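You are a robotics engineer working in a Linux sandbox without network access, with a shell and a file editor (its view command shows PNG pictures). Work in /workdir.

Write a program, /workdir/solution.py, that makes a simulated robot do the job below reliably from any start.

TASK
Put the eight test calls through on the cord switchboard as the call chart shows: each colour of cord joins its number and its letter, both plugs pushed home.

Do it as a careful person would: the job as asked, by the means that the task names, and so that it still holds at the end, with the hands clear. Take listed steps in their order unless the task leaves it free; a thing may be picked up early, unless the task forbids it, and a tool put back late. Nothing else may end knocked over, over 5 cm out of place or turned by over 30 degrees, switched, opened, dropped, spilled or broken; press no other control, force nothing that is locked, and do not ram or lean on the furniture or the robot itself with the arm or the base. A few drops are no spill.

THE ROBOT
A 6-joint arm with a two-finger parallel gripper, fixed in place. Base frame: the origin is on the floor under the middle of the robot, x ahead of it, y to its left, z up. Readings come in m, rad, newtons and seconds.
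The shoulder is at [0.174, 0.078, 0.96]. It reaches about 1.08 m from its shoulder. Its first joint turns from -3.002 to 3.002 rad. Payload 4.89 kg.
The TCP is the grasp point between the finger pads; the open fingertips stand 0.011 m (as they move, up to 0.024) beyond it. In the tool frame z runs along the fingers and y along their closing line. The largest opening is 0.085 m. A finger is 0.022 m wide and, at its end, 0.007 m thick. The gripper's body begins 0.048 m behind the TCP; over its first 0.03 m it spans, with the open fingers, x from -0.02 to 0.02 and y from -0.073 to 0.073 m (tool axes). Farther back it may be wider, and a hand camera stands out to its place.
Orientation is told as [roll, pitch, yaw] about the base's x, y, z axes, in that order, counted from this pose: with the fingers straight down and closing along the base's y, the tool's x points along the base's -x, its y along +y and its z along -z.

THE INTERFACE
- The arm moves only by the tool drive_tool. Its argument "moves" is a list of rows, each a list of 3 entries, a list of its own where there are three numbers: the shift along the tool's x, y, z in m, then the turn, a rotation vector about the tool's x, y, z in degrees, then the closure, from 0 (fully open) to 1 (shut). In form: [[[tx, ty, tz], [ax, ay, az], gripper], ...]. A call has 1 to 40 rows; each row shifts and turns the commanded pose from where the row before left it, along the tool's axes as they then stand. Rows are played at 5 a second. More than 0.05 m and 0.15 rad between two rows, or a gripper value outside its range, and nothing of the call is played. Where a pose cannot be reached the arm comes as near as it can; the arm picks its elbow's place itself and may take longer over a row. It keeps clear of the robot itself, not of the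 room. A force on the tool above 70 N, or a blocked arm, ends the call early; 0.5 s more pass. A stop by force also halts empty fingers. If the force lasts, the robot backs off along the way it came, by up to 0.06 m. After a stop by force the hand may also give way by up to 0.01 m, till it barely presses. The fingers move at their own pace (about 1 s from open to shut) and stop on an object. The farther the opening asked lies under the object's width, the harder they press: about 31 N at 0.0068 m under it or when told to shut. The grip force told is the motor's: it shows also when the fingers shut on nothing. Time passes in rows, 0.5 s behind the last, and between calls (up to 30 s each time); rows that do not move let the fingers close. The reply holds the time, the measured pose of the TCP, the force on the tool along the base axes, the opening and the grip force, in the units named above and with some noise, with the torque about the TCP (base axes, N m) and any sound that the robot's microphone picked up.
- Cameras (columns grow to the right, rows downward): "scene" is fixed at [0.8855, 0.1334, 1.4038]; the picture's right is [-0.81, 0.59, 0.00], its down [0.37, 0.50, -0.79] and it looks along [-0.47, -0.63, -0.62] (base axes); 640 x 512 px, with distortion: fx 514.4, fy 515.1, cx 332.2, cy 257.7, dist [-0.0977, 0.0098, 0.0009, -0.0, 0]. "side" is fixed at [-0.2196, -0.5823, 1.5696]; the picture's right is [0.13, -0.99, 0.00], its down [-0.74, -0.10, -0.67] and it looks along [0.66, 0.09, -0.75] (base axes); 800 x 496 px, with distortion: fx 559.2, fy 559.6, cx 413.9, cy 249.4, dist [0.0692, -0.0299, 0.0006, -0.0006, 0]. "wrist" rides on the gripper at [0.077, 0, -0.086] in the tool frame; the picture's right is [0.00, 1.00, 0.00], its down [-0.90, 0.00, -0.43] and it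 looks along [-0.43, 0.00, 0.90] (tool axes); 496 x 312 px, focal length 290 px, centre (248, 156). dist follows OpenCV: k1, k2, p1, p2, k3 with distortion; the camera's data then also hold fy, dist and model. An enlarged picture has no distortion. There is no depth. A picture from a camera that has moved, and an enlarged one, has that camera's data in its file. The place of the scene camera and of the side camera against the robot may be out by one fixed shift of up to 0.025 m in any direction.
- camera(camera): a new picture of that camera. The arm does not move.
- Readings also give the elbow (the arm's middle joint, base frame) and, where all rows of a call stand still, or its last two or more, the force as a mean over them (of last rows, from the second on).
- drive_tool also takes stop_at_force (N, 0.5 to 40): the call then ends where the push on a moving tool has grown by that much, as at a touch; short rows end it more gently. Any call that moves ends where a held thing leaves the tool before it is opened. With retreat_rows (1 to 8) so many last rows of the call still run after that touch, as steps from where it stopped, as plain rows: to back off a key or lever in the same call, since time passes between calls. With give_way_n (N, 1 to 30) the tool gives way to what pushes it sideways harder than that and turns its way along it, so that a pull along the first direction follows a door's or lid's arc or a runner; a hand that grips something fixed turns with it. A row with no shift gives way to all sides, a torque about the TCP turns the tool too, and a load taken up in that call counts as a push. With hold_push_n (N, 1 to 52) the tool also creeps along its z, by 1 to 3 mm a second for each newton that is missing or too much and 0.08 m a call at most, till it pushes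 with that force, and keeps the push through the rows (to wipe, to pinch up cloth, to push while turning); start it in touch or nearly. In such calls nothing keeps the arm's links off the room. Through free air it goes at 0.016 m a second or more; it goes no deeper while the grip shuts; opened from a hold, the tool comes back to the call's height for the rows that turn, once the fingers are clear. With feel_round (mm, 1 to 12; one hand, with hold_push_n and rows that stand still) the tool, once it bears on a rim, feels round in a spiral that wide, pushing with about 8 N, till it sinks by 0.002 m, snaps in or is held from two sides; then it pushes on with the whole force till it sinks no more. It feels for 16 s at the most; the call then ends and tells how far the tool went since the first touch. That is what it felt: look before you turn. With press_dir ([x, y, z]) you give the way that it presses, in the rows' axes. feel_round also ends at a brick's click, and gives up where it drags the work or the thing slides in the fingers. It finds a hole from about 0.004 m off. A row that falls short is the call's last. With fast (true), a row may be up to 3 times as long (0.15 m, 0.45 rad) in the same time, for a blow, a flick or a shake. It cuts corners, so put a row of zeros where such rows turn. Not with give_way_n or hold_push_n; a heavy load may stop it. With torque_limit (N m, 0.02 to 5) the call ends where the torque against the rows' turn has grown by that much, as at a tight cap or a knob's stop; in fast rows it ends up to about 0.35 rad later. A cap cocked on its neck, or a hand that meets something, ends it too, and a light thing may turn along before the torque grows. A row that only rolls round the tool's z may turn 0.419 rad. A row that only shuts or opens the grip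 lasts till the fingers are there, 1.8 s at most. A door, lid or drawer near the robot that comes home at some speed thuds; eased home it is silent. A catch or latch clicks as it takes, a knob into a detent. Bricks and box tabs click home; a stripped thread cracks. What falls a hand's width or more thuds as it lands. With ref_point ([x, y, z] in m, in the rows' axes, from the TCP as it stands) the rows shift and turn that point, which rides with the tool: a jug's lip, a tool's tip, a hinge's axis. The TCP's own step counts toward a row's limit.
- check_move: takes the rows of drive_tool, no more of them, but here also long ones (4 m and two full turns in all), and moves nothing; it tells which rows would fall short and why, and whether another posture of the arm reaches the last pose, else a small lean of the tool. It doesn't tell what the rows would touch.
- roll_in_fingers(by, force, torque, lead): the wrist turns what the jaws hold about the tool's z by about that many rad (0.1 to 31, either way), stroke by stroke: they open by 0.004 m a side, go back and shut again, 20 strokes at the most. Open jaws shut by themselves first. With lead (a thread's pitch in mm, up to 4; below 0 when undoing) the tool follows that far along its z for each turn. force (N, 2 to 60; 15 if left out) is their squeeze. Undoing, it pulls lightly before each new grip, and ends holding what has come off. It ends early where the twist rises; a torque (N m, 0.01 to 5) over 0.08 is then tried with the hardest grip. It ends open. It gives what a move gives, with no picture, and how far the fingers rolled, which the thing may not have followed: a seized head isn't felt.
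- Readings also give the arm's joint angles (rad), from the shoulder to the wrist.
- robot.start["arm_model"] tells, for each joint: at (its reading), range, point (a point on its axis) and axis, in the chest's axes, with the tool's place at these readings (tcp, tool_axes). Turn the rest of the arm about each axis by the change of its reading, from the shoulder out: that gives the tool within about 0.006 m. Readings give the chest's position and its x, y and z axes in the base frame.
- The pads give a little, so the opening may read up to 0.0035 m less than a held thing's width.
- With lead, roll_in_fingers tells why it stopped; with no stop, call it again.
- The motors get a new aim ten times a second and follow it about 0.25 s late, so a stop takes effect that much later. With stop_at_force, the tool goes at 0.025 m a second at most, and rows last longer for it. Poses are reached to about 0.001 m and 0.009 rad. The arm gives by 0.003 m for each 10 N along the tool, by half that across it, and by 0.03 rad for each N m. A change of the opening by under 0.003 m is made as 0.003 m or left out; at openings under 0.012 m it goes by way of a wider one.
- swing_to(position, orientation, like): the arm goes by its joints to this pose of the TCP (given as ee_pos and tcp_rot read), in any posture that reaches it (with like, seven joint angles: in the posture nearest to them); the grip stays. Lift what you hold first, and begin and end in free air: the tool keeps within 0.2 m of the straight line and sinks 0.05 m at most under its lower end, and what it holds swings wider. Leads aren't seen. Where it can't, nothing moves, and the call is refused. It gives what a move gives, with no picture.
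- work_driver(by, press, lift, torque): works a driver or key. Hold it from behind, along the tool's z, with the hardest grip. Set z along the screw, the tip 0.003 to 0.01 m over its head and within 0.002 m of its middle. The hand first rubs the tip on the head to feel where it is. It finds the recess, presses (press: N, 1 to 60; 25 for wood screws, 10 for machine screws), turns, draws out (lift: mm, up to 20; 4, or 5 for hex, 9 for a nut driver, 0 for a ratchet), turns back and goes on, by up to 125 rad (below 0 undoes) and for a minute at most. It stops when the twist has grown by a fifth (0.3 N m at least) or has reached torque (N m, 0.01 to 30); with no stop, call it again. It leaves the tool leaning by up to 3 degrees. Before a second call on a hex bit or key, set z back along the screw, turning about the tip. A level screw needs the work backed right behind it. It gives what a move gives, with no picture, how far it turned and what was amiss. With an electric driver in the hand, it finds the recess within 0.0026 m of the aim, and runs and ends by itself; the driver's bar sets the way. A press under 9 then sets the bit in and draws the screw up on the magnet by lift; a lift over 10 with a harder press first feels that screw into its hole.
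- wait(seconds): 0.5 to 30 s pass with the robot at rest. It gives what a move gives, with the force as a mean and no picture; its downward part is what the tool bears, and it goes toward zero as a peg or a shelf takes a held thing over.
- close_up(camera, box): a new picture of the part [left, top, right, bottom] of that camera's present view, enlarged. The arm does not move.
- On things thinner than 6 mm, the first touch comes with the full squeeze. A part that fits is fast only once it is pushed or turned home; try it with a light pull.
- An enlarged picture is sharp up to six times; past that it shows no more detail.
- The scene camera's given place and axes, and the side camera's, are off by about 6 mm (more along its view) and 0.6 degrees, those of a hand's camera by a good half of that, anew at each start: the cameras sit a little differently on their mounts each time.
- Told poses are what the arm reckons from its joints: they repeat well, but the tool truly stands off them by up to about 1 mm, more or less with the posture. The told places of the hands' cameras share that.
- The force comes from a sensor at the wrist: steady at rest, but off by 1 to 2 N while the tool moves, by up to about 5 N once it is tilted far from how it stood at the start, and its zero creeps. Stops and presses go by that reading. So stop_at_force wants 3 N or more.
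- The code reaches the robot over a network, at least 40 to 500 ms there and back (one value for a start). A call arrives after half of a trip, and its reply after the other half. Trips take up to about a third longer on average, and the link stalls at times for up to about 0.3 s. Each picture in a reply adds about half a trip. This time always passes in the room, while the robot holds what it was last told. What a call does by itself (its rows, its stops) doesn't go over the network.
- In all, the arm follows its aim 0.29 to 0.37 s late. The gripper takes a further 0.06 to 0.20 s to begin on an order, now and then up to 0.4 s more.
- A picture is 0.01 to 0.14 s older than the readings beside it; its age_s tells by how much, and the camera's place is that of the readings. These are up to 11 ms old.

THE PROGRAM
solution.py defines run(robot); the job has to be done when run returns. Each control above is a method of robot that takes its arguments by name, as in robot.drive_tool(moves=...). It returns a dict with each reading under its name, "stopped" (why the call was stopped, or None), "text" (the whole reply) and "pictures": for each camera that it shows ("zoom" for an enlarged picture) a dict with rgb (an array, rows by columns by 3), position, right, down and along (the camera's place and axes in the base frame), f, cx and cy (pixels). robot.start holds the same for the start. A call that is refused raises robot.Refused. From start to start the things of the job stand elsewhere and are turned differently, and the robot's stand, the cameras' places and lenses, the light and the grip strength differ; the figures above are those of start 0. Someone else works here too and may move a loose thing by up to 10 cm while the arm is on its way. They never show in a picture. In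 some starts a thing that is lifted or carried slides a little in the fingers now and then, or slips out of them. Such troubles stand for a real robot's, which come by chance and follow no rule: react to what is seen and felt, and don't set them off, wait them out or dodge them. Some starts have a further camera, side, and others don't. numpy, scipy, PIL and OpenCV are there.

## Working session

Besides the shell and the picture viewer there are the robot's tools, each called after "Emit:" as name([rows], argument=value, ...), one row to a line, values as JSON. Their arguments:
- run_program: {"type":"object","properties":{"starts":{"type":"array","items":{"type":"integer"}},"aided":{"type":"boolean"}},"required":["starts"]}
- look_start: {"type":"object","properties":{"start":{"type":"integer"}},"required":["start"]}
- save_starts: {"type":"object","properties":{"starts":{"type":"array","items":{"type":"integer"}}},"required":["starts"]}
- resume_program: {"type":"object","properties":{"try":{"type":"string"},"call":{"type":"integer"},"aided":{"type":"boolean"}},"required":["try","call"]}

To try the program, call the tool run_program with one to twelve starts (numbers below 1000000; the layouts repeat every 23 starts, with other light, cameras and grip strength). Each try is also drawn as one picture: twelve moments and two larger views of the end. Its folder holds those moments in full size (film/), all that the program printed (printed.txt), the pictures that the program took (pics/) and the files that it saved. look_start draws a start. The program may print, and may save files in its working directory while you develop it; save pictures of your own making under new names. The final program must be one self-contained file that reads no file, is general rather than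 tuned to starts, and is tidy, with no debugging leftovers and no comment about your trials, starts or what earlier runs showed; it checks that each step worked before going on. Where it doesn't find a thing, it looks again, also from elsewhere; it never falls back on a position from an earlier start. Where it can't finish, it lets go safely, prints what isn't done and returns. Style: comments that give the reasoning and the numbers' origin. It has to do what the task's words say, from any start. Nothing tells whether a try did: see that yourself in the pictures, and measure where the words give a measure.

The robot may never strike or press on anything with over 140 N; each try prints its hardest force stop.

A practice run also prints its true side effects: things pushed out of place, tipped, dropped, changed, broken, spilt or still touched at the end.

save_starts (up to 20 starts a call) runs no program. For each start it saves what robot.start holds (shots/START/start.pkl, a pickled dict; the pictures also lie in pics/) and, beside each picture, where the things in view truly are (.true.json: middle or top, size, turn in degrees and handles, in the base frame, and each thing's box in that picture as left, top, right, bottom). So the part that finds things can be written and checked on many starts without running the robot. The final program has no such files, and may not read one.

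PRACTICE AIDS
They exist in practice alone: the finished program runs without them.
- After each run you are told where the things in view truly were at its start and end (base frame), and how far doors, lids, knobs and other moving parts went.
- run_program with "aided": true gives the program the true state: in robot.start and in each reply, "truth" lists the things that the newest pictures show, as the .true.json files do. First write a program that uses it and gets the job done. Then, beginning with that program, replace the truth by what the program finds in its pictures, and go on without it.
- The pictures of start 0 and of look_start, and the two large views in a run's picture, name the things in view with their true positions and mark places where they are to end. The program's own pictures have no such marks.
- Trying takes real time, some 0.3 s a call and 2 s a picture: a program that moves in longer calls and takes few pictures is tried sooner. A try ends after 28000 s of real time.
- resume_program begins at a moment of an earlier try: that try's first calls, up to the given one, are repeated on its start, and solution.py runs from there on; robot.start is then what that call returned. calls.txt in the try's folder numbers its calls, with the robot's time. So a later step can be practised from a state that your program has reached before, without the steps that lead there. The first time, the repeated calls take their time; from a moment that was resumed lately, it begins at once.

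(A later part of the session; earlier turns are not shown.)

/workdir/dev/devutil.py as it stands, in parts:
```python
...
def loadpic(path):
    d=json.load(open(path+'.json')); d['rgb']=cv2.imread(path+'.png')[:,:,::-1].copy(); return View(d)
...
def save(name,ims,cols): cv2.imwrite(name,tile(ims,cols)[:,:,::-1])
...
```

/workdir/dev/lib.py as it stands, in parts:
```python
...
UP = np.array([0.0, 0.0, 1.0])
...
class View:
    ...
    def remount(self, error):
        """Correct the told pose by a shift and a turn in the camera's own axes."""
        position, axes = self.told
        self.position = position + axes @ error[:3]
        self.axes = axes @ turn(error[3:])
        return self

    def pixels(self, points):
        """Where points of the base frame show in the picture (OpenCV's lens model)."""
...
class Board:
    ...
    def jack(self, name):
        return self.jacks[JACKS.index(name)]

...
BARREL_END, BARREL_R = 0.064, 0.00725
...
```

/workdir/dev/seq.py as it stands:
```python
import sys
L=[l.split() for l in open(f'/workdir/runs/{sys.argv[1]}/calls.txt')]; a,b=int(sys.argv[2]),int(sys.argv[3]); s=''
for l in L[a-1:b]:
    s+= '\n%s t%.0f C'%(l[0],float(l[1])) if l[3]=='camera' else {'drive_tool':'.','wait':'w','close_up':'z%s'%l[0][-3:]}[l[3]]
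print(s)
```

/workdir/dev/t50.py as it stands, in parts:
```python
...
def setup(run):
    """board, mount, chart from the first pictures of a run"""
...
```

Emit:
run_program(starts=[229,230,231,232,233,234,235,236,237,238,239,240])

```text
start 229: the program ran to its end; ended at 2031 s after 759 calls; force stops 0; side effects: none; picture: runs/041_start229/film.png
truly, at the start (base frame, m): red patch cord middle [0.262, -0.742, 0.743]; red patch plug middle [0.322, -0.634, 0.747], turned -40.0 degrees; red patch plug middle [0.356, -0.662, 0.747], turned 141.0 degrees; blue patch cord middle [0.867, -0.236, 0.744]; blue patch plug middle [0.766, -0.305, 0.748], turned 148.0 degrees; blue patch plug middle [0.795, -0.338, 0.747], turned 135.0 degrees; yellow patch cord middle [0.402, -0.888, 0.743]; yellow patch plug middle [0.459, -0.778, 0.747], turned 143.0 degrees; yellow patch plug middle [0.494, -0.805, 0.747], turned -38.0 degrees; green patch cord middle [0.695, -0.139, 0.743]; green patch plug middle [0.597, -0.216, 0.747], turned -42.0 degrees; green patch plug middle [0.63, -0.245, 0.747], turned 138.0 degrees; white patch cord middle [0.916, -0.338, 0.743]; white patch plug middle [0.848, -0.441, 0.747], turned -24.0 degrees; white patch plug middle [0.888, -0.459, 0.747], turned 157.0 degrees; orange patch cord middle [0.299, -0.804, 0.743]
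truly, at the end (base frame, m): red patch cord middle [0.649, -0.473, 0.849]; red patch plug middle [0.581, -0.426, 0.807], turned 46.0 degrees; red patch plug middle [0.687, -0.418, 0.807], turned -46.0 degrees; blue patch cord middle [0.706, -0.414, 0.828]; blue patch plug middle [0.638, -0.369, 0.807], turned 122.0 degrees; blue patch plug middle [0.659, -0.447, 0.807], turned 136.0 degrees; yellow patch cord middle [0.583, -0.544, 0.859]; yellow patch plug middle [0.631, -0.475, 0.807], turned -50.0 degrees; yellow patch plug middle [0.497, -0.512, 0.807], turned -103.0 degrees; green patch cord middle [0.649, -0.474, 0.825]; green patch plug middle [0.603, -0.504, 0.807], turned 106.0 degrees; green patch plug middle [0.609, -0.398, 0.807], turned 131.0 degrees; white patch cord middle [0.529, -0.592, 0.831]; white patch plug middle [0.441, -0.569, 0.807], turned 140.0 degrees; white patch plug middle [0.575, -0.533, 0.807], turned 165.0 degrees; orange patch cord middle [0.61, -0.514, 0.848]
Looking again: the plug is no longer where it was.
Looking again: the plug is no longer where it was.
All eight calls are put through.

start 230: the program ran to its end; ended at 2035 s after 898 calls; force stops 0; side effects: none; picture: runs/041_start230/film.png
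truly, at the start (base frame, m): red patch cord middle [0.185, -0.786, 0.743]; red patch plug middle [0.265, -0.692, 0.747], turned -51.0 degrees; red patch plug middle [0.293, -0.726, 0.747], turned 130.0 degrees; blue patch cord middle [0.791, -0.313, 0.743]; blue patch plug middle [0.687, -0.381, 0.747], turned 133.0 degrees; blue patch plug middle [0.717, -0.413, 0.747], turned 134.0 degrees; yellow patch cord middle [0.311, -0.925, 0.743]; yellow patch plug middle [0.372, -0.816, 0.747], turned 141.0 degrees; yellow patch plug middle [0.406, -0.844, 0.747], turned -39.0 degrees; green patch cord middle [0.669, -0.201, 0.743]; green patch plug middle [0.568, -0.272, 0.747], turned -45.0 degrees; green patch plug middle [0.599, -0.303, 0.747], turned 135.0 degrees; white patch cord middle [0.845, -0.373, 0.743]; white patch plug middle [0.773, -0.474, 0.747], turned -26.0 degrees; white patch plug middle [0.813, -0.493, 0.747], turned 155.0 degrees; orange patch cord middle [0.259, -0.847, 0.743]
truly, at the end (base frame, m): red patch cord middle [0.59, -0.586, 0.85]; red patch plug middle [0.543, -0.517, 0.807], turned 29.0 degrees; red patch plug middle [0.647, -0.539, 0.807], turned -61.0 degrees; blue patch cord middle [0.652, -0.539, 0.826]; blue patch plug middle [0.612, -0.559, 0.807], turned -22.0 degrees; blue patch plug middle [0.613, -0.478, 0.807], turned 118.0 degrees; yellow patch cord middle [0.512, -0.629, 0.851]; yellow patch plug middle [0.577, -0.578, 0.807], turned -67.0 degrees; yellow patch plug middle [0.438, -0.575, 0.807], turned -116.0 degrees; green patch cord middle [0.606, -0.579, 0.855]; green patch plug middle [0.542, -0.598, 0.807], turned 82.0 degrees; green patch plug middle [0.578, -0.498, 0.807], turned 118.0 degrees; white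 patch cord middle [0.463, -0.597, 0.833]; white patch plug middle [0.507, -0.617, 0.807], turned -6.0 degrees; white patch plug middle [0.368, -0.614, 0.807], turned 125.0 degrees; orange patch cord middle [0.53, -0.617, 0.824]
Looking again: the fingers did not close on the plug alone.
All eight calls are put through.

start 231: the program ran to its end; ended at 1835 s after 731 calls; force stops 0; side effects: none; picture: runs/041_start231/film.png
truly, at the start (base frame, m): red patch cord middle [0.234, -0.806, 0.743]; red patch plug middle [0.316, -0.713, 0.747], turned -52.0 degrees; red patch plug middle [0.343, -0.747, 0.747], turned 129.0 degrees; blue patch cord middle [0.855, -0.327, 0.743]; blue patch plug middle [0.748, -0.389, 0.747], turned 131.0 degrees; blue patch plug middle [0.776, -0.423, 0.747], turned 131.0 degrees; yellow patch cord middle [0.387, -0.902, 0.743]; yellow patch plug middle [0.458, -0.8, 0.747], turned 135.0 degrees; yellow patch plug middle [0.489, -0.832, 0.747], turned -45.0 degrees; green patch cord middle [0.745, -0.176, 0.743]; green patch plug middle [0.64, -0.243, 0.747], turned -48.0 degrees; green patch plug middle [0.67, -0.275, 0.747], turned 133.0 degrees; white patch cord middle [0.95, -0.453, 0.743]; white patch plug middle [0.832, -0.491, 0.747], turned -62.0 degrees; white patch plug middle [0.853, -0.53, 0.747], turned 118.0 degrees; orange patch cord middle [0.3, -0.858, 0.743]
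truly, at the end (base frame, m): red patch cord middle [0.604, -0.525, 0.872]; red patch plug middle [0.544, -0.473, 0.807], turned 45.0 degrees; red patch plug middle [0.65, -0.465, 0.807], turned -45.0 degrees; blue patch cord middle [0.67, -0.457, 0.832]; blue patch plug middle [0.622, -0.494, 0.807], turned 140.0 degrees; blue patch plug middle [0.6, -0.416, 0.807], turned -134.0 degrees; yellow patch cord middle [0.546, -0.59, 0.862]; yellow patch plug middle [0.594, -0.522, 0.807], turned -48.0 degrees; yellow patch plug middle [0.46, -0.559, 0.807], turned -99.0 degrees; green patch cord middle [0.623, -0.523, 0.823]; green patch plug middle [0.572, -0.445, 0.807], turned 77.0 degrees; green patch plug middle [0.566, -0.551, 0.807], turned 137.0 degrees; white patch cord middle [0.486, -0.646, 0.843]; white patch plug middle [0.538, -0.58, 0.807], turned 134.0 degrees; white patch plug middle [0.404, -0.617, 0.807], turned -114.0 degrees; orange patch cord middle [0.572, -0.569, 0.832]
All eight calls are put through.

start 232: the program ran to its end; ended at 5568 s after 2956 calls; force stops 0; side effects: none; picture: runs/041_start232/film.png
truly, at the start (base frame, m): red patch cord middle [0.174, -0.737, 0.743]; red patch plug middle [0.25, -0.64, 0.747], turned -49.0 degrees; red patch plug middle [0.279, -0.673, 0.747], turned 132.0 degrees; blue patch cord middle [0.786, -0.254, 0.744]; blue patch plug middle [0.69, -0.327, 0.747], turned -43.0 degrees; blue patch plug middle [0.719, -0.362, 0.747], turned -40.0 degrees; yellow patch cord middle [0.283, -0.846, 0.744]; yellow patch plug middle [0.372, -0.763, 0.747], turned 127.0 degrees; yellow patch plug middle [0.4, -0.797, 0.747], turned 123.0 degrees; green patch cord middle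 [0.567, -0.163, 0.742]; green patch plug middle [0.496, -0.265, 0.747], turned 156.0 degrees; green patch plug middle [0.536, -0.283, 0.747], turned 156.0 degrees; white patch cord middle [0.85, -0.312, 0.743]; white patch plug middle [0.744, -0.376, 0.747], turned -50.0 degrees; white patch plug middle [0.772, -0.409, 0.747], turned 131.0 degrees; orange patch cord middle [0.253, -0.796, 0.744]
truly, at the end (base frame, m): red patch cord middle [0.605, -0.504, 0.88]; red patch plug middle [0.549, -0.452, 0.807], turned 56.0 degrees; red patch plug middle [0.655, -0.455, 0.807], turned -54.0 degrees; blue patch cord middle [0.665, -0.453, 0.81]; blue patch plug middle [0.611, -0.401, 0.807], turned 95.0 degrees; blue patch plug middle [0.625, -0.48, 0.807], turned 135.0 degrees; yellow patch cord middle [0.548, -0.573, 0.847]; yellow patch plug middle [0.456, -0.528, 0.807], turned -19.0 degrees; yellow patch plug middle [0.594, -0.506, 0.807], turned -130.0 degrees; green patch cord middle [0.605, -0.505, 0.829]; green patch plug middle [0.58, -0.426, 0.807], turned 60.0 degrees; green patch plug middle [0.563, -0.531, 0.807], turned 140.0 degrees; white patch cord middle [0.478, -0.623, 0.838]; white patch plug middle [0.395, -0.578, 0.807], turned 14.0 degrees; white patch plug middle [0.532, -0.556, 0.807], turned 110.0 degrees; orange patch cord middle [0.565, -0.546, 0.852]
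All eight calls are put through.

start 233: the program ran to its end; ended at 2025 s after 760 calls; force stops 0; side effects: none; picture: runs/041_start233/film.png
truly, at the start (base frame, m): red patch cord middle [0.126, -0.798, 0.743]; red patch plug middle [0.197, -0.697, 0.747], turned -46.0 degrees; red patch plug middle [0.228, -0.728, 0.747], turned 135.0 degrees; blue patch cord middle [0.696, -0.312, 0.744]; blue patch plug middle [0.6, -0.386, 0.747], turned 136.0 degrees; blue patch plug middle [0.628, -0.417, 0.747], turned 141.0 degrees; yellow patch cord middle [0.231, -0.931, 0.743]; yellow patch plug middle [0.31, -0.835, 0.747], turned 131.0 degrees; yellow patch plug middle [0.338, -0.869, 0.747], turned -50.0 degrees; green patch cord middle [0.516, -0.311, 0.743]; green patch plug middle [0.411, -0.38, 0.747], turned -48.0 degrees; green patch plug middle [0.443, -0.409, 0.747], turned -48.0 degrees; white patch cord middle [0.755, -0.323, 0.743]; white patch plug middle [0.688, -0.427, 0.747], turned 155.0 degrees; white patch plug middle [0.728, -0.444, 0.747], turned 158.0 degrees; orange patch cord middle [0.163, -0.848, 0.743]
truly, at the end (base frame, m): red patch cord middle [0.523, -0.56, 0.88]; red patch plug middle [0.465, -0.508, 0.807], turned 43.0 degrees; red patch plug middle [0.572, -0.505, 0.807], turned -48.0 degrees; blue patch cord middle [0.582, -0.502, 0.822]; blue patch plug middle [0.524, -0.454, 0.807], turned 81.0 degrees; blue patch plug middle [0.543, -0.532, 0.807], turned 127.0 degrees; yellow patch cord middle [0.462, -0.624, 0.867]; yellow patch plug middle [0.513, -0.56, 0.807], turned -51.0 degrees; yellow patch plug middle [0.378, -0.591, 0.807], turned -101.0 degrees; green patch cord middle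 [0.521, -0.563, 0.841]; green patch plug middle [0.495, -0.481, 0.807], turned 133.0 degrees; green patch plug middle [0.484, -0.587, 0.807], turned -81.0 degrees; white patch cord middle [0.397, -0.65, 0.826]; white patch plug middle [0.32, -0.645, 0.807], turned 97.0 degrees; white patch plug middle [0.455, -0.614, 0.807], turned 134.0 degrees; orange patch cord middle [0.471, -0.607, 0.831]
All eight calls are put through.

start 234: the program ran to its end; ended at 2075 s after 866 calls; force stops 0; side effects: none; picture: runs/041_start234/film.png
truly, at the start (base frame, m): red patch cord middle [0.175, -0.71, 0.744]; red patch plug middle [0.217, -0.593, 0.747], turned -29.0 degrees; red patch plug middle [0.254, -0.615, 0.747], turned -35.0 degrees; blue patch cord middle [0.751, -0.227, 0.743]; blue patch plug middle [0.647, -0.293, 0.747], turned 133.0 degrees; blue patch plug middle [0.677, -0.325, 0.747], turned 133.0 degrees; yellow patch cord middle [0.343, -0.692, 0.743]; yellow patch plug middle [0.43, -0.601, 0.747], turned 110.0 degrees; yellow patch plug middle [0.445, -0.642, 0.747], turned -70.0 degrees; green patch cord middle [0.627, -0.077, 0.745]; green patch plug middle [0.528, -0.151, 0.747], turned 136.0 degrees; green patch plug middle [0.546, -0.167, 0.747], turned 130.0 degrees; white patch cord middle [0.813, -0.261, 0.743]; white patch plug middle [0.714, -0.335, 0.747], turned -44.0 degrees; white patch plug middle [0.745, -0.365, 0.747], turned 137.0 degrees; orange patch cord middle [0.21, -0.717, 0.745]
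truly, at the end (base frame, m): red patch cord middle [0.499, -0.417, 0.868]; red patch plug middle [0.547, -0.364, 0.807], turned -53.0 degrees; red patch plug middle [0.441, -0.357, 0.807], turned -144.0 degrees; blue patch cord middle [0.563, -0.353, 0.832]; blue patch plug middle [0.515, -0.388, 0.807], turned 135.0 degrees; blue patch plug middle [0.504, -0.309, 0.807], turned -155.0 degrees; yellow patch cord middle [0.434, -0.487, 0.84]; yellow patch plug middle [0.345, -0.43, 0.807], turned -86.0 degrees; yellow patch plug middle [0.483, -0.413, 0.807], turned -57.0 degrees; green patch cord middle [0.509, -0.404, 0.848]; green patch plug middle [0.472, -0.333, 0.807], turned 2.0 degrees; green patch plug middle [0.452, -0.437, 0.807], turned -31.0 degrees; white patch cord middle [0.364, -0.521, 0.849]; white patch plug middle [0.282, -0.479, 0.807], turned 75.0 degrees; white patch plug middle [0.42, -0.461, 0.807], turned 119.0 degrees; orange patch cord middle [0.454, -0.468, 0.862]
All eight calls are put through.

start 235: the program ran to its end; ended at 1662 s after 683 calls; force stops 0; side effects: none; picture: runs/041_start235/film.png
truly, at the start (base frame, m): red patch cord middle [0.194, -0.784, 0.743]; red patch plug middle [0.265, -0.684, 0.747], turned -46.0 degrees; red patch plug middle [0.296, -0.715, 0.747], turned 134.0 degrees; blue patch cord middle [0.76, -0.457, 0.746]; blue patch plug middle [0.647, -0.504, 0.747], turned 121.0 degrees; blue patch plug middle [0.67, -0.542, 0.747], turned -59.0 degrees; yellow patch cord middle [0.268, -0.918, 0.743]; yellow patch plug middle [0.358, -0.834, 0.747], turned 123.0 degrees; yellow patch plug middle [0.382, -0.87, 0.747], turned -57.0 degrees; green patch cord middle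 [0.671, -0.184, 0.743]; green patch plug middle [0.572, -0.259, 0.747], turned -43.0 degrees; green patch plug middle [0.604, -0.288, 0.747], turned 137.0 degrees; white patch cord middle [0.838, -0.371, 0.743]; white patch plug middle [0.739, -0.446, 0.747], turned -42.0 degrees; white patch plug middle [0.772, -0.476, 0.747], turned 138.0 degrees; orange patch cord middle [0.344, -0.807, 0.743]
truly, at the end (base frame, m): red patch cord middle [0.541, -0.524, 0.846]; red patch plug middle [0.474, -0.471, 0.807], turned 44.0 degrees; red patch plug middle [0.58, -0.463, 0.807], turned -46.0 degrees; blue patch cord middle [0.561, -0.501, 0.84]; blue patch plug middle [0.53, -0.414, 0.807], turned 135.0 degrees; blue patch plug middle [0.552, -0.491, 0.807], turned -134.0 degrees; yellow patch cord middle [0.48, -0.588, 0.848]; yellow patch plug middle [0.524, -0.52, 0.807], turned -49.0 degrees; yellow patch plug middle [0.391, -0.557, 0.807], turned -104.0 degrees; green patch cord middle [0.554, -0.518, 0.826]; green patch plug middle [0.502, -0.443, 0.807], turned 81.0 degrees; green patch plug middle [0.497, -0.549, 0.807], turned 136.0 degrees; white patch cord middle [0.419, -0.647, 0.859]; white patch plug middle [0.335, -0.615, 0.807], turned 81.0 degrees; white patch plug middle [0.469, -0.578, 0.807], turned 118.0 degrees; orange patch cord middle [0.501, -0.563, 0.834]
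All eight calls are put through.

start 236: the program ran to its end; ended at 1850 s after 716 calls; force stops 0; side effects: none; picture: runs/041_start236/film.png
truly, at the start (base frame, m): red patch cord middle [0.13, -0.77, 0.743]; red patch plug middle [0.206, -0.672, 0.747], turned -48.0 degrees; red patch plug middle [0.235, -0.705, 0.747], turned 133.0 degrees; blue patch cord middle [0.708, -0.32, 0.743]; blue patch plug middle [0.61, -0.396, 0.747], turned 139.0 degrees; blue patch plug middle [0.643, -0.425, 0.747], turned 139.0 degrees; yellow patch cord middle [0.256, -0.915, 0.745]; yellow patch plug middle [0.364, -0.852, 0.747], turned 114.0 degrees; yellow patch plug middle [0.377, -0.894, 0.748], turned 146.0 degrees; green patch cord middle [0.605, -0.206, 0.743]; green patch plug middle [0.501, -0.274, 0.747], turned -47.0 degrees; green patch plug middle [0.531, -0.306, 0.747], turned 134.0 degrees; white patch cord middle [0.769, -0.348, 0.743]; white patch plug middle [0.691, -0.444, 0.747], turned -29.0 degrees; white patch plug middle [0.729, -0.465, 0.747], turned 151.0 degrees; orange patch cord middle [0.286, -0.898, 0.743]
truly, at the end (base frame, m): red patch cord middle [0.485, -0.517, 0.873]; red patch plug middle [0.425, -0.468, 0.807], turned 47.0 degrees; red patch plug middle [0.53, -0.456, 0.807], turned -43.0 degrees; blue patch cord middle [0.545, -0.459, 0.821]; blue patch plug middle [0.479, -0.409, 0.807], turned 74.0 degrees; blue patch plug middle [0.503, -0.485, 0.807], turned 140.0 degrees; yellow patch cord middle [0.432, -0.574, 0.843]; yellow patch plug middle [0.476, -0.515, 0.807], turned -48.0 degrees; yellow patch plug middle [0.344, -0.556, 0.807], turned -97.0 degrees; green patch cord middle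 [0.505, -0.508, 0.824]; green patch plug middle [0.452, -0.438, 0.807], turned 82.0 degrees; green patch plug middle [0.449, -0.544, 0.807], turned 139.0 degrees; white patch cord middle [0.373, -0.64, 0.836]; white patch plug middle [0.29, -0.616, 0.807], turned 75.0 degrees; white patch plug middle [0.422, -0.574, 0.807], turned 132.0 degrees; orange patch cord middle [0.464, -0.572, 0.843]
All eight calls are put through.

start 237: the program ran to its end; ended at 2393 s after 1003 calls; force stops 0; side effects: none; picture: runs/041_start237/film.png
truly, at the start (base frame, m): red patch cord middle [0.251, -0.83, 0.743]; red patch plug middle [0.304, -0.719, 0.747], turned -36.0 degrees; red patch plug middle [0.34, -0.745, 0.747], turned 144.0 degrees; blue patch cord middle [0.805, -0.361, 0.743]; blue patch plug middle [0.703, -0.431, 0.747], turned 135.0 degrees; blue patch plug middle [0.734, -0.462, 0.747], turned 135.0 degrees; yellow patch cord middle [0.423, -0.888, 0.743]; yellow patch plug middle [0.484, -0.78, 0.747], turned 141.0 degrees; yellow patch plug middle [0.518, -0.808, 0.747], turned -40.0 degrees; green patch cord middle [0.723, -0.257, 0.744]; green patch plug middle [0.605, -0.301, 0.747], turned 117.0 degrees; green patch plug middle [0.626, -0.331, 0.747], turned 124.0 degrees; white patch cord middle [0.801, -0.467, 0.743]; white patch plug middle [0.709, -0.551, 0.747], turned -38.0 degrees; white patch plug middle [0.744, -0.578, 0.747], turned 143.0 degrees; orange patch cord middle [0.298, -0.913, 0.743]
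truly, at the end (base frame, m): red patch cord middle [0.592, -0.546, 0.832]; red patch plug middle [0.622, -0.49, 0.807], turned -48.0 degrees; red patch plug middle [0.516, -0.499, 0.807], turned -98.0 degrees; blue patch cord middle [0.635, -0.489, 0.82]; blue patch plug middle [0.572, -0.442, 0.807], turned 47.0 degrees; blue patch plug middle [0.594, -0.519, 0.807], turned 139.0 degrees; yellow patch cord middle [0.514, -0.617, 0.865]; yellow patch plug middle [0.433, -0.586, 0.807], turned 48.0 degrees; yellow patch plug middle [0.567, -0.548, 0.807], turned -42.0 degrees; green patch cord middle [0.604, -0.545, 0.856]; green patch plug middle [0.544, -0.471, 0.807], turned 82.0 degrees; green patch plug middle [0.539, -0.577, 0.807], turned 122.0 degrees; white patch cord middle [0.468, -0.67, 0.843]; white patch plug middle [0.378, -0.644, 0.807], turned 83.0 degrees; white patch plug middle [0.511, -0.606, 0.807], turned 131.0 degrees; orange patch cord middle [0.541, -0.573, 0.833]
Looking again: no loose orange plug in sight.
Looking again: the fingers did not close on the plug alone.
Looking again: the plug is no longer where it was.
All eight calls are put through.

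start 238: the program ran to its end; ended at 2101 s after 782 calls; force stops 0; side effects: none; picture: runs/041_start238/film.png
truly, at the start (base frame, m): red patch cord middle [0.107, -0.787, 0.743]; red patch plug middle [0.191, -0.697, 0.747], turned -54.0 degrees; red patch plug middle [0.218, -0.732, 0.747], turned 127.0 degrees; blue patch cord middle [0.7, -0.317, 0.743]; blue patch plug middle [0.605, -0.396, 0.747], turned 140.0 degrees; blue patch plug middle [0.638, -0.424, 0.747], turned 140.0 degrees; yellow patch cord middle [0.397, -0.878, 0.743]; yellow patch plug middle [0.393, -0.754, 0.747], turned 172.0 degrees; yellow patch plug middle [0.437, -0.76, 0.747], turned -9.0 degrees; green patch cord middle [0.599, -0.215, 0.743]; green patch plug middle [0.496, -0.284, 0.747], turned -47.0 degrees; green patch plug middle [0.527, -0.315, 0.747], turned 134.0 degrees; white patch cord middle [0.775, -0.459, 0.743]; white patch plug middle [0.663, -0.512, 0.747], turned -55.0 degrees; white patch plug middle [0.688, -0.548, 0.747], turned 125.0 degrees; orange patch cord middle [0.215, -0.919, 0.743]
truly, at the end (base frame, m): red patch cord middle [0.461, -0.504, 0.847]; red patch plug middle [0.395, -0.46, 0.807], turned 53.0 degrees; red patch plug middle [0.498, -0.436, 0.807], turned -37.0 degrees; blue patch cord middle [0.512, -0.435, 0.823]; blue patch plug middle [0.441, -0.395, 0.807], turned 46.0 degrees; blue patch plug middle [0.475, -0.468, 0.807], turned 147.0 degrees; yellow patch cord middle [0.415, -0.576, 0.863]; yellow patch plug middle [0.451, -0.501, 0.807], turned -37.0 degrees; yellow patch plug middle [0.325, -0.558, 0.807], turned -91.0 degrees; green patch cord middle [0.479, -0.483, 0.83]; green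 patch plug middle [0.428, -0.533, 0.807], turned 150.0 degrees; green patch plug middle [0.418, -0.427, 0.807], turned -127.0 degrees; white patch cord middle [0.367, -0.641, 0.858]; white patch plug middle [0.278, -0.623, 0.807], turned 91.0 degrees; white patch plug middle [0.405, -0.566, 0.807], turned 143.0 degrees; orange patch cord middle [0.439, -0.552, 0.838]
Looking again: the fingers did not close on the plug alone.
All eight calls are put through.

start 239: the program ran to its end; ended at 1714 s after 700 calls; force stops 0; side effects: none; picture: runs/041_start239/film.png
truly, at the start (base frame, m): red patch cord middle [0.133, -0.784, 0.743]; red patch plug middle [0.2, -0.68, 0.747], turned -44.0 degrees; red patch plug middle [0.232, -0.711, 0.747], turned 137.0 degrees; blue patch cord middle [0.71, -0.31, 0.743]; blue patch plug middle [0.615, -0.391, 0.747], turned 141.0 degrees; blue patch plug middle [0.649, -0.419, 0.747], turned 141.0 degrees; yellow patch cord middle [0.246, -0.931, 0.743]; yellow patch plug middle [0.316, -0.829, 0.747], turned 136.0 degrees; yellow patch plug middle [0.347, -0.859, 0.747], turned -45.0 degrees; green patch cord middle [0.567, -0.199, 0.743]; green patch plug middle [0.469, -0.275, 0.747], turned -42.0 degrees; green patch plug middle [0.502, -0.305, 0.747], turned 138.0 degrees; white patch cord middle [0.772, -0.497, 0.743]; white patch plug middle [0.695, -0.595, 0.747], turned -29.0 degrees; white patch plug middle [0.734, -0.616, 0.747], turned 152.0 degrees; orange patch cord middle [0.208, -0.858, 0.743]
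truly, at the end (base frame, m): red patch cord middle [0.492, -0.55, 0.876]; red patch plug middle [0.44, -0.492, 0.807], turned 34.0 degrees; red patch plug middle [0.546, -0.497, 0.807], turned -52.0 degrees; blue patch cord middle [0.563, -0.509, 0.824]; blue patch plug middle [0.503, -0.442, 0.807], turned 40.0 degrees; blue patch plug middle [0.515, -0.522, 0.807], turned 129.0 degrees; yellow patch cord middle [0.427, -0.606, 0.866]; yellow patch plug middle [0.483, -0.547, 0.807], turned -55.0 degrees; yellow patch plug middle [0.346, -0.566, 0.807], turned -106.0 degrees; green patch cord middle [0.505, -0.544, 0.826]; green patch plug middle [0.452, -0.571, 0.807], turned 97.0 degrees; green patch plug middle [0.471, -0.467, 0.807], turned 125.0 degrees; white patch cord middle [0.373, -0.659, 0.838]; white patch plug middle [0.283, -0.616, 0.807], turned 3.0 degrees; white patch plug middle [0.42, -0.596, 0.807], turned 126.0 degrees; orange patch cord middle [0.455, -0.58, 0.853]
All eight calls are put through.

start 240: the program ran to its end; ended at 1886 s after 825 calls; force stops 0; side effects: none; picture: runs/041_start240/film.png
truly, at the start (base frame, m): red patch cord middle [0.194, -0.638, 0.743]; red patch plug middle [0.268, -0.54, 0.747], turned -52.0 degrees; red patch plug middle [0.298, -0.572, 0.747], turned 152.0 degrees; blue patch cord middle [0.774, -0.188, 0.743]; blue patch plug middle [0.672, -0.259, 0.747], turned 135.0 degrees; blue patch plug middle [0.703, -0.29, 0.747], turned 135.0 degrees; yellow patch cord middle [0.374, -0.766, 0.743]; yellow patch plug middle [0.417, -0.649, 0.747], turned 150.0 degrees; yellow patch plug middle [0.455, -0.672, 0.747], turned -31.0 degrees; green patch cord middle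 [0.663, -0.015, 0.743]; green patch plug middle [0.581, -0.108, 0.747], turned -34.0 degrees; green patch plug middle [0.619, -0.131, 0.747], turned 149.0 degrees; white patch cord middle [0.828, -0.306, 0.743]; white patch plug middle [0.719, -0.364, 0.747], turned -52.0 degrees; white patch plug middle [0.746, -0.399, 0.747], turned 128.0 degrees; orange patch cord middle [0.252, -0.728, 0.743]
truly, at the end (base frame, m): red patch cord middle [0.557, -0.381, 0.867]; red patch plug middle [0.493, -0.335, 0.807], turned 51.0 degrees; red patch plug middle [0.597, -0.316, 0.807], turned -40.0 degrees; blue patch cord middle [0.613, -0.32, 0.824]; blue patch plug middle [0.543, -0.273, 0.807], turned 53.0 degrees; blue patch plug middle [0.572, -0.348, 0.807], turned 144.0 degrees; yellow patch cord middle [0.504, -0.451, 0.863]; yellow patch plug middle [0.547, -0.379, 0.807], turned -44.0 degrees; yellow patch plug middle [0.418, -0.429, 0.807], turned -130.0 degrees; green patch cord middle [0.581, -0.375, 0.853]; green patch plug middle [0.518, -0.304, 0.807], turned 87.0 degrees; green patch plug middle [0.523, -0.41, 0.807], turned 137.0 degrees; white patch cord middle [0.457, -0.516, 0.85]; white patch plug middle [0.368, -0.492, 0.807], turned 76.0 degrees; white patch plug middle [0.498, -0.442, 0.807], turned 135.0 degrees; orange patch cord middle [0.531, -0.424, 0.843]
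Looking again: the fingers came down on something.
Looking again: the fingers came down on something.
Looking again: the fingers came down on something.
Looking again: the fingers came down on something.
All eight calls are put through.
```

```bash
cd /workdir/dev; cat fin.py; python3 fin.py m0.png 041_start229 041_start230 041_start231 041_start232; python3 fin.py m1.png 041_start233 041_start234 041_start235 041_start236;  python3 fin.py m2.png 041_start237 041_start238 041_start239 041_start240; python3 seq.py 041_start232 20 2956 | cut -c1-150 | head -90
```

```text
import sys,glob,cv2,numpy as np
from devutil import tile
runs=sys.argv[2:]; ims=[]
for r in runs:
    fs=sorted(glob.glob(f'/workdir/runs/{r}/pics/*.png'),key=lambda f:int(f.split('/')[-1].split('_')[0]))
    k=max(i for i,f in enumerate(fs) if 'wrist' in f); print(r,len(fs)-k-1,'inspection pictures')
    for f in fs[k+1:k+3][::-1]:
        im=cv2.imread(f); im=cv2.resize(im,(496,312),interpolation=cv2.INTER_AREA); cv2.putText(im,r,(4,16),0,0.55,(0,255,255),2); ims.append(im)
cv2.imwrite(sys.argv[1],tile(ims,4))
041_start229 4 inspection pictures
041_start230 7 inspection pictures
041_start231 5 inspection pictures
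041_start232 4 inspection pictures
041_start233 4 inspection pictures
041_start234 4 inspection pictures
041_start235 4 inspection pictures
041_start236 4 inspection pictures
041_start237 6 inspection pictures
041_start238 4 inspection pictures
041_start239 3 inspection pictures
041_start240 4 inspection pictures
z20.z22.
24 t32 C.z26
27 t36 C.z29
30 t38 C.z32
33 t42 C.z35
36 t45 C.z38
39 t48 C.z41
42 t52 C.z44.z46..w.z51......w.z60.w.z64.....w......w......w......w......w.......
106 t161 C.z108.z110..w.z115.....z121.w.z125......w......w......w......w......w.......
168 t279 C.z170.z172.z174.z176.z178.z180.z182..w.z187.......w.z197.w.z201......w......w......w......w......w......w......w.......
258 t466 C.z260.z262..w.z267.....z273.w.z277......w......w......w.......
306 t564 C.z308.z310.z312.z314.z316.z318..w.z323.......w.z333.w.z337......w......w......w......w......w......w......w.......
394 t745 C........w.z405.w.z409......w......w......w......w......w......w......w.......
466 t894 C........w.z477.w.z481......w......w......w......w......w......w......w.......
538 t1044 C........w.z549.w.z553....w.z560......w......w......w......w......w......w......w.......
617 t1207 C........w.z628.w.z632......w......w......w......w......w......w......w.......
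689 t1355 C.z691.z693.z695.z697.z699.z701.z703.z705..w.z710.......w.z720.w.z724......w......w......w......w......w.......
767 t1523 C.z769.z771..w.z776.....z782.w.z786....w.z793......w......w......w......w......w......w......w.......
850 t1679 C......z857.w.z861......w......w......w......w......w......w......w.......
918 t1791 C......z925.w.z929......w......w......w......w......w......w......w.......
986 t1901 C......z993.w.z997......w......w......w......w......w......w......w.......
1054 t2011 C......z061.w.z065......w......w......w......w......w......w......w.......
1122 t2120 C.z124.z126.z128.z130.z132.z134.z136..w.z141......w.z150.w.z154......w......w......w......w......w.......
1197 t2277 C.z199.z201..w.z206.....z212.w.z216......w......w......w......w......w......w......w.......
1273 t2417 C......z280.w.z284....w.z291......w......w......w......w......w......w......w.......
1348 t2545 C......z355.w.z359....w.z366......w......w......w......w......w.......
1409 t2653 C.z411.z413.z415.z417.z419.z421.z423...w.z429......w.z438.w.z442......w......w......w......w......w......w......w.......
1499 t2835 C.z501.z503..w.z508.....z514.w.z518......w......w......w......w......w......w......w.......z575.
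1577 t2977 C.z579.z581.z583.z585.z587..w.z592......w.z601.w.z605......w......w......w.......
1634 t3105 C.z636.z638..w.z643.....z649.w.z653......w......w......w......w......w......w......w.......
1710 t3239 C......z717.w.z721......w......w......w......w......w......w......w.......
1778 t3351 C......z785.w.z789....w.z796......w......w......w......w......w......w......w.......
1853 t3478 C......z860.w.z864......w......w......w......w......w......w......w.......
1921 t3589 C......z928.w.z932......w......w......w......w......w......w......w.......
1989 t3699 C.z991.z993.z995.z997.z999..w.z004.......w.z014.w.z018......w......w......w.......
2047 t3832 C.z049.z051..w.z056.....z062.w.z066......w......w......w......w......w......w......w.......z123.
2125 t3975 C.z127.z129......z136.w.z140....w.z147......w......w......w......w......w......w......w.......
2204 t4108 C.z206.z208........w.z219.w.z223......w......w......w......w......w......w......w.......
2280 t4265 C........w.z291.w.z295......w......w......w......w......w......w......w.......
2352 t4414 C........w.z363.w.z367......w......w......w.......
2396 t4525 C........w.z407.w.z411......w......w......w......w......w......w......w.......
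2468 t4675 C.z470.z472.z474........w.z485.w.z489......w......w......w......w......w......w......w.......
2546 t4835 C........w.z557.w.z561......w......w......w......w......w.......
2604 t4965 C.z606.z608..w.z613.....z619.w.z623......w......w......w......w......w......w......w.......
2680 t5101 C......z687.w.z691......w......w......w......w......w......w......w.......
2748 t5211 C......z755.w.z759......w......w......w......w......w......w......w.......
2816 t5321 C......z823.w.z827......w......w......w......w......w......w......w.......
2884 t5432 C......z891.w.z895....w.z902......w......w......w......w......w.......
2945 t5541 C.z947.z949.z951.z953...
```

View /workdir/dev/m0.png

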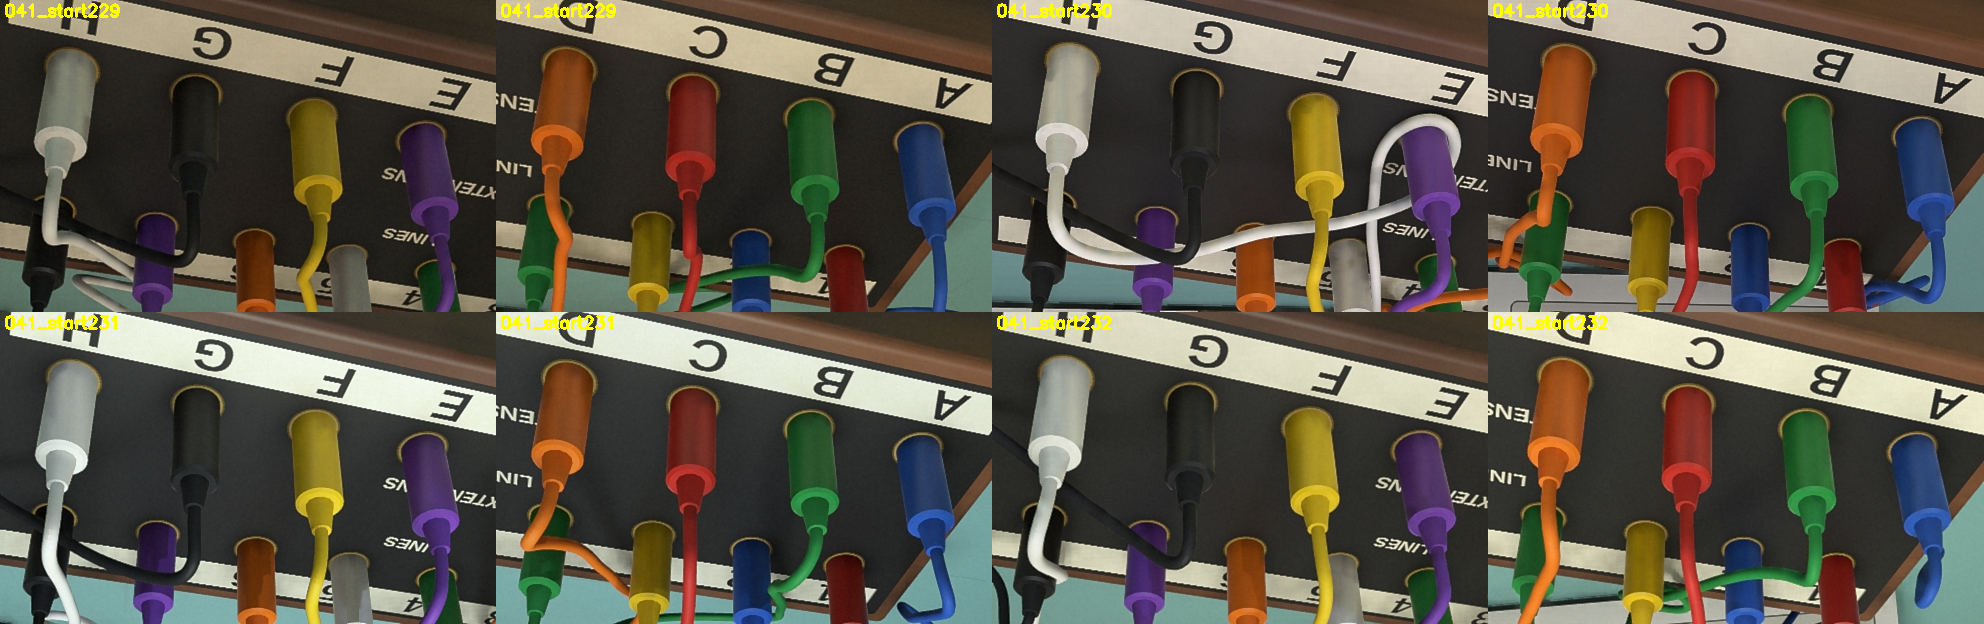

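View /workdir/dev/m1.png

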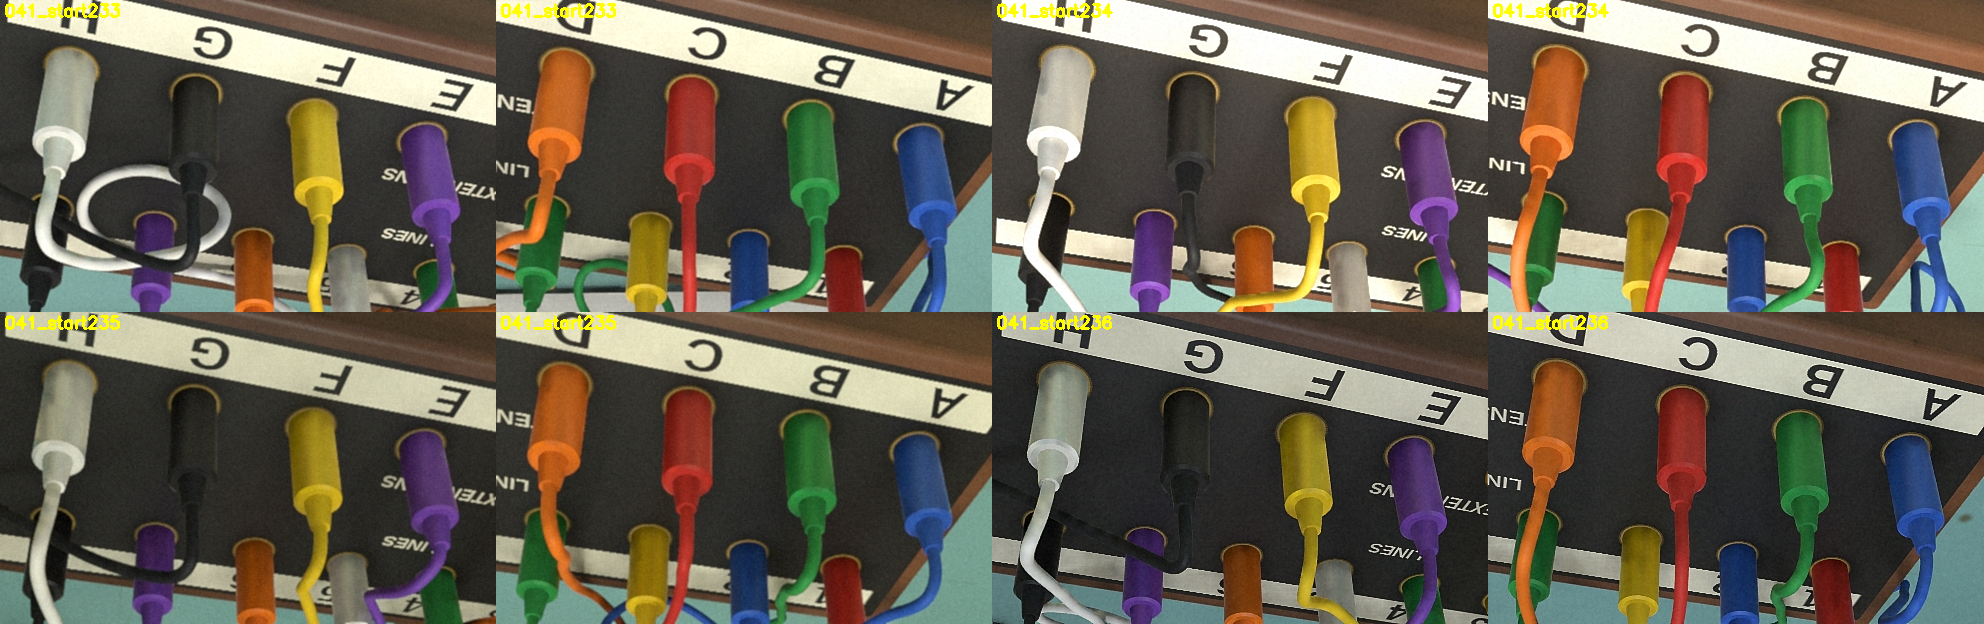

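View /workdir/dev/m2.png

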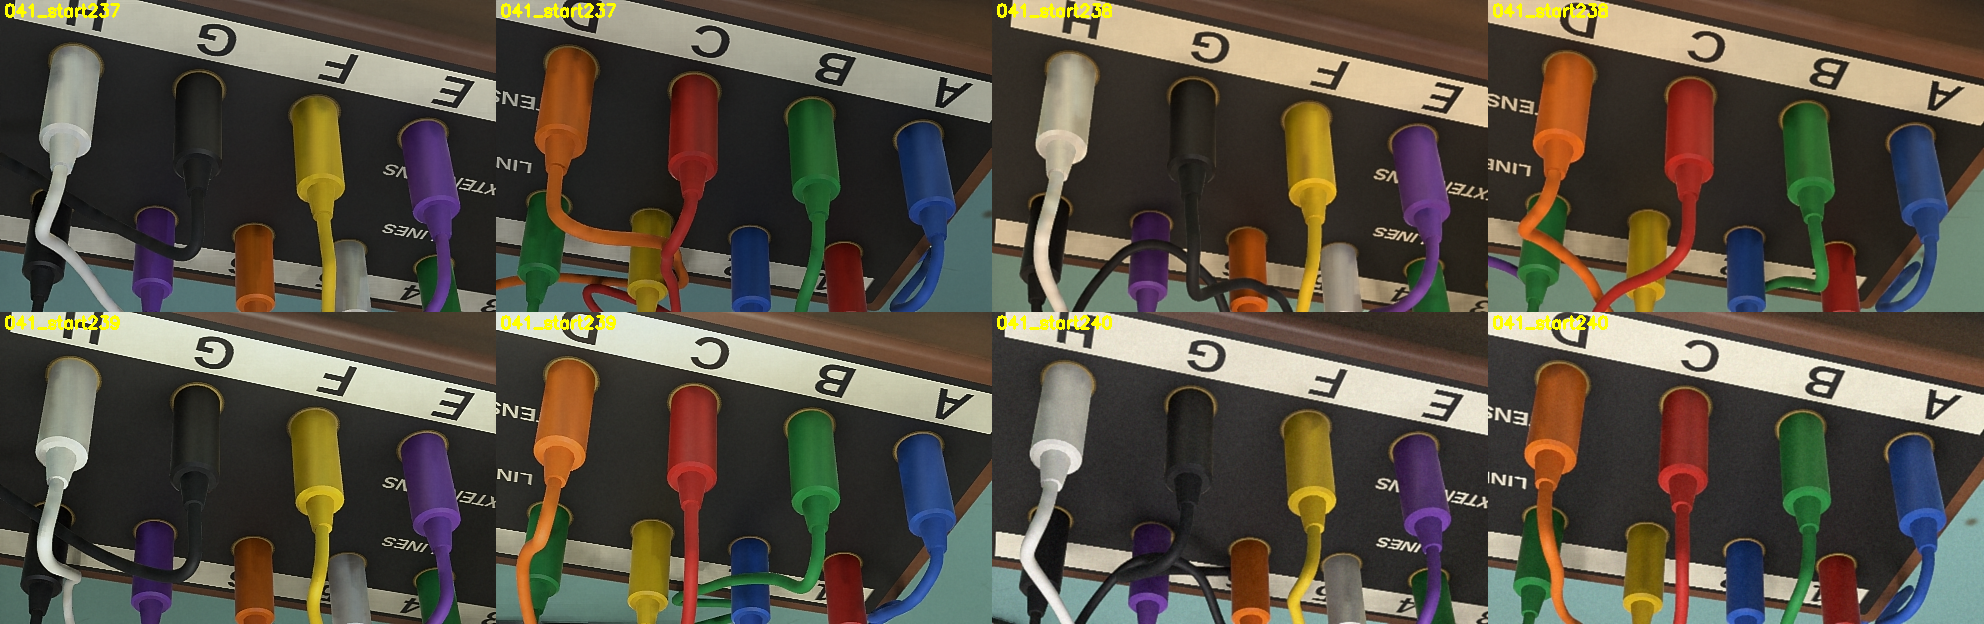

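```bash
cd /workdir/dev; for s in 230 231 237; do python3 seq.py 041_start$s 600 1100 | tail -2; done; for s in 229 230 231 233 234 235 236 237 238 239 240; do echo $s $(python3 seq.py 041_start$s 20 1100 | grep -c "C\.\.\.\.") reseats; done; head -c 600 ../runs/041_start232/calls.txt; ls ../runs/041_start232 | head
```

```text
838 t1897 C.z840.z842..w.z847.....z853.w.z857......w.......
872 t1976 C.z874.z876.z878.z880.z882.z884.z886...w........
684 t1717 C.z686.z688..w.z693.....z699.w.z703......w.......
718 t1801 C.z720.z722.z724.z726.z728...
954 t2276 C.z956.z958..w.z963.....z969.w.z973......w.......
988 t2358 C.z990.z992.z994.z996.z998.z000...
229 0 reseats
230 2 reseats
231 0 reseats
233 0 reseats
234 0 reseats
235 0 reseats
236 0 reseats
237 0 reseats
238 0 reseats
239 0 reseats
240 1 reseats
1 0.1 s camera
2 0.4 s camera
3 0.6 s camera
4 3.3 s drive_tool
5 3.4 s camera
6 5.4 s drive_tool
7 5.4 s camera
8 9.8 s drive_tool
9 9.8 s camera
10 12.8 s drive_tool
11 12.9 s camera
12 15.1 s drive_tool
13 15.1 s camera
14 17.3 s drive_tool
15 17.3 s camera
16 20.3 s drive_tool
17 20.4 s camera
18 26.0 s drive_tool
19 26.0 s close_up
20 26.1 s close_up
21 28.7 s drive_tool
22 28.8 s close_up
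23 31.9 s drive_tool
24 31.9 s camera
25 34.6 s drive_tool
26 34.7 s close_up
27 35.6 s camera
28 37.0 s drive_tool
29 37.0 s close_up
30 38.0 s camera
31 40.6 s drive_tool
32 40.7 s close_up
33 41.7 s calls.txt
film
film.png
pics
printed.txt
solution.py
```

```bash
cd /workdir/dev; cat > t55.py <<'E'
from t50 import *
ims=[]
for run,ks in (('041_start230',(876,880,882,884,886)),('037_start115',None)):
    m,b,mount,ch,v,z=setup(run); print(run,b.pose,mount*1000)
    for k in ks or [z[-2]]:
        v=loadpic(m[k]).remount(mount); J=b.jack('E'); a=np.linspace(0,2*np.pi,40); C=np.c_[np.cos(a),np.sin(a),0*a]
        S=4; im=cv2.resize(v.rgb,None,fx=S,fy=S,interpolation=cv2.INTER_CUBIC)
        for h in (0,0.033):
            for p in v.pixels(J+BARREL_R*C+h*UP): cv2.circle(im,tuple(np.int32((p+.5)*S).tolist()),4,(0,255,0),-1)
        ims.append(cv2.resize(im,(660,415),interpolation=cv2.INTER_AREA))
save('m0.png',ims,3)
for s in range(229,241):
    m,b,mount,ch,v,z=setup('041_start%d'%s); print(s,'top %.2f'%((b.top-0.8)*1000))
E
python3 t55.py
```

```text
041_start230 [ 0.5077 -0.5763  0.7999  0.5075] [-0.9028 -0.5032  3.5571 -6.9946 -4.8963  3.4229]
037_start115 [ 0.5072 -0.5767  0.8006  0.5067] [-1.5868 -1.0431 -7.4257  2.3442  3.1902 10.0619]
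229 top 0.15
230 top -0.14
231 top 0.38
232 top -0.67
233 top 0.19
234 top -0.19
235 top -0.77
236 top 0.06
237 top -0.17
238 top -0.75
239 top 0.10
240 top 0.25
```

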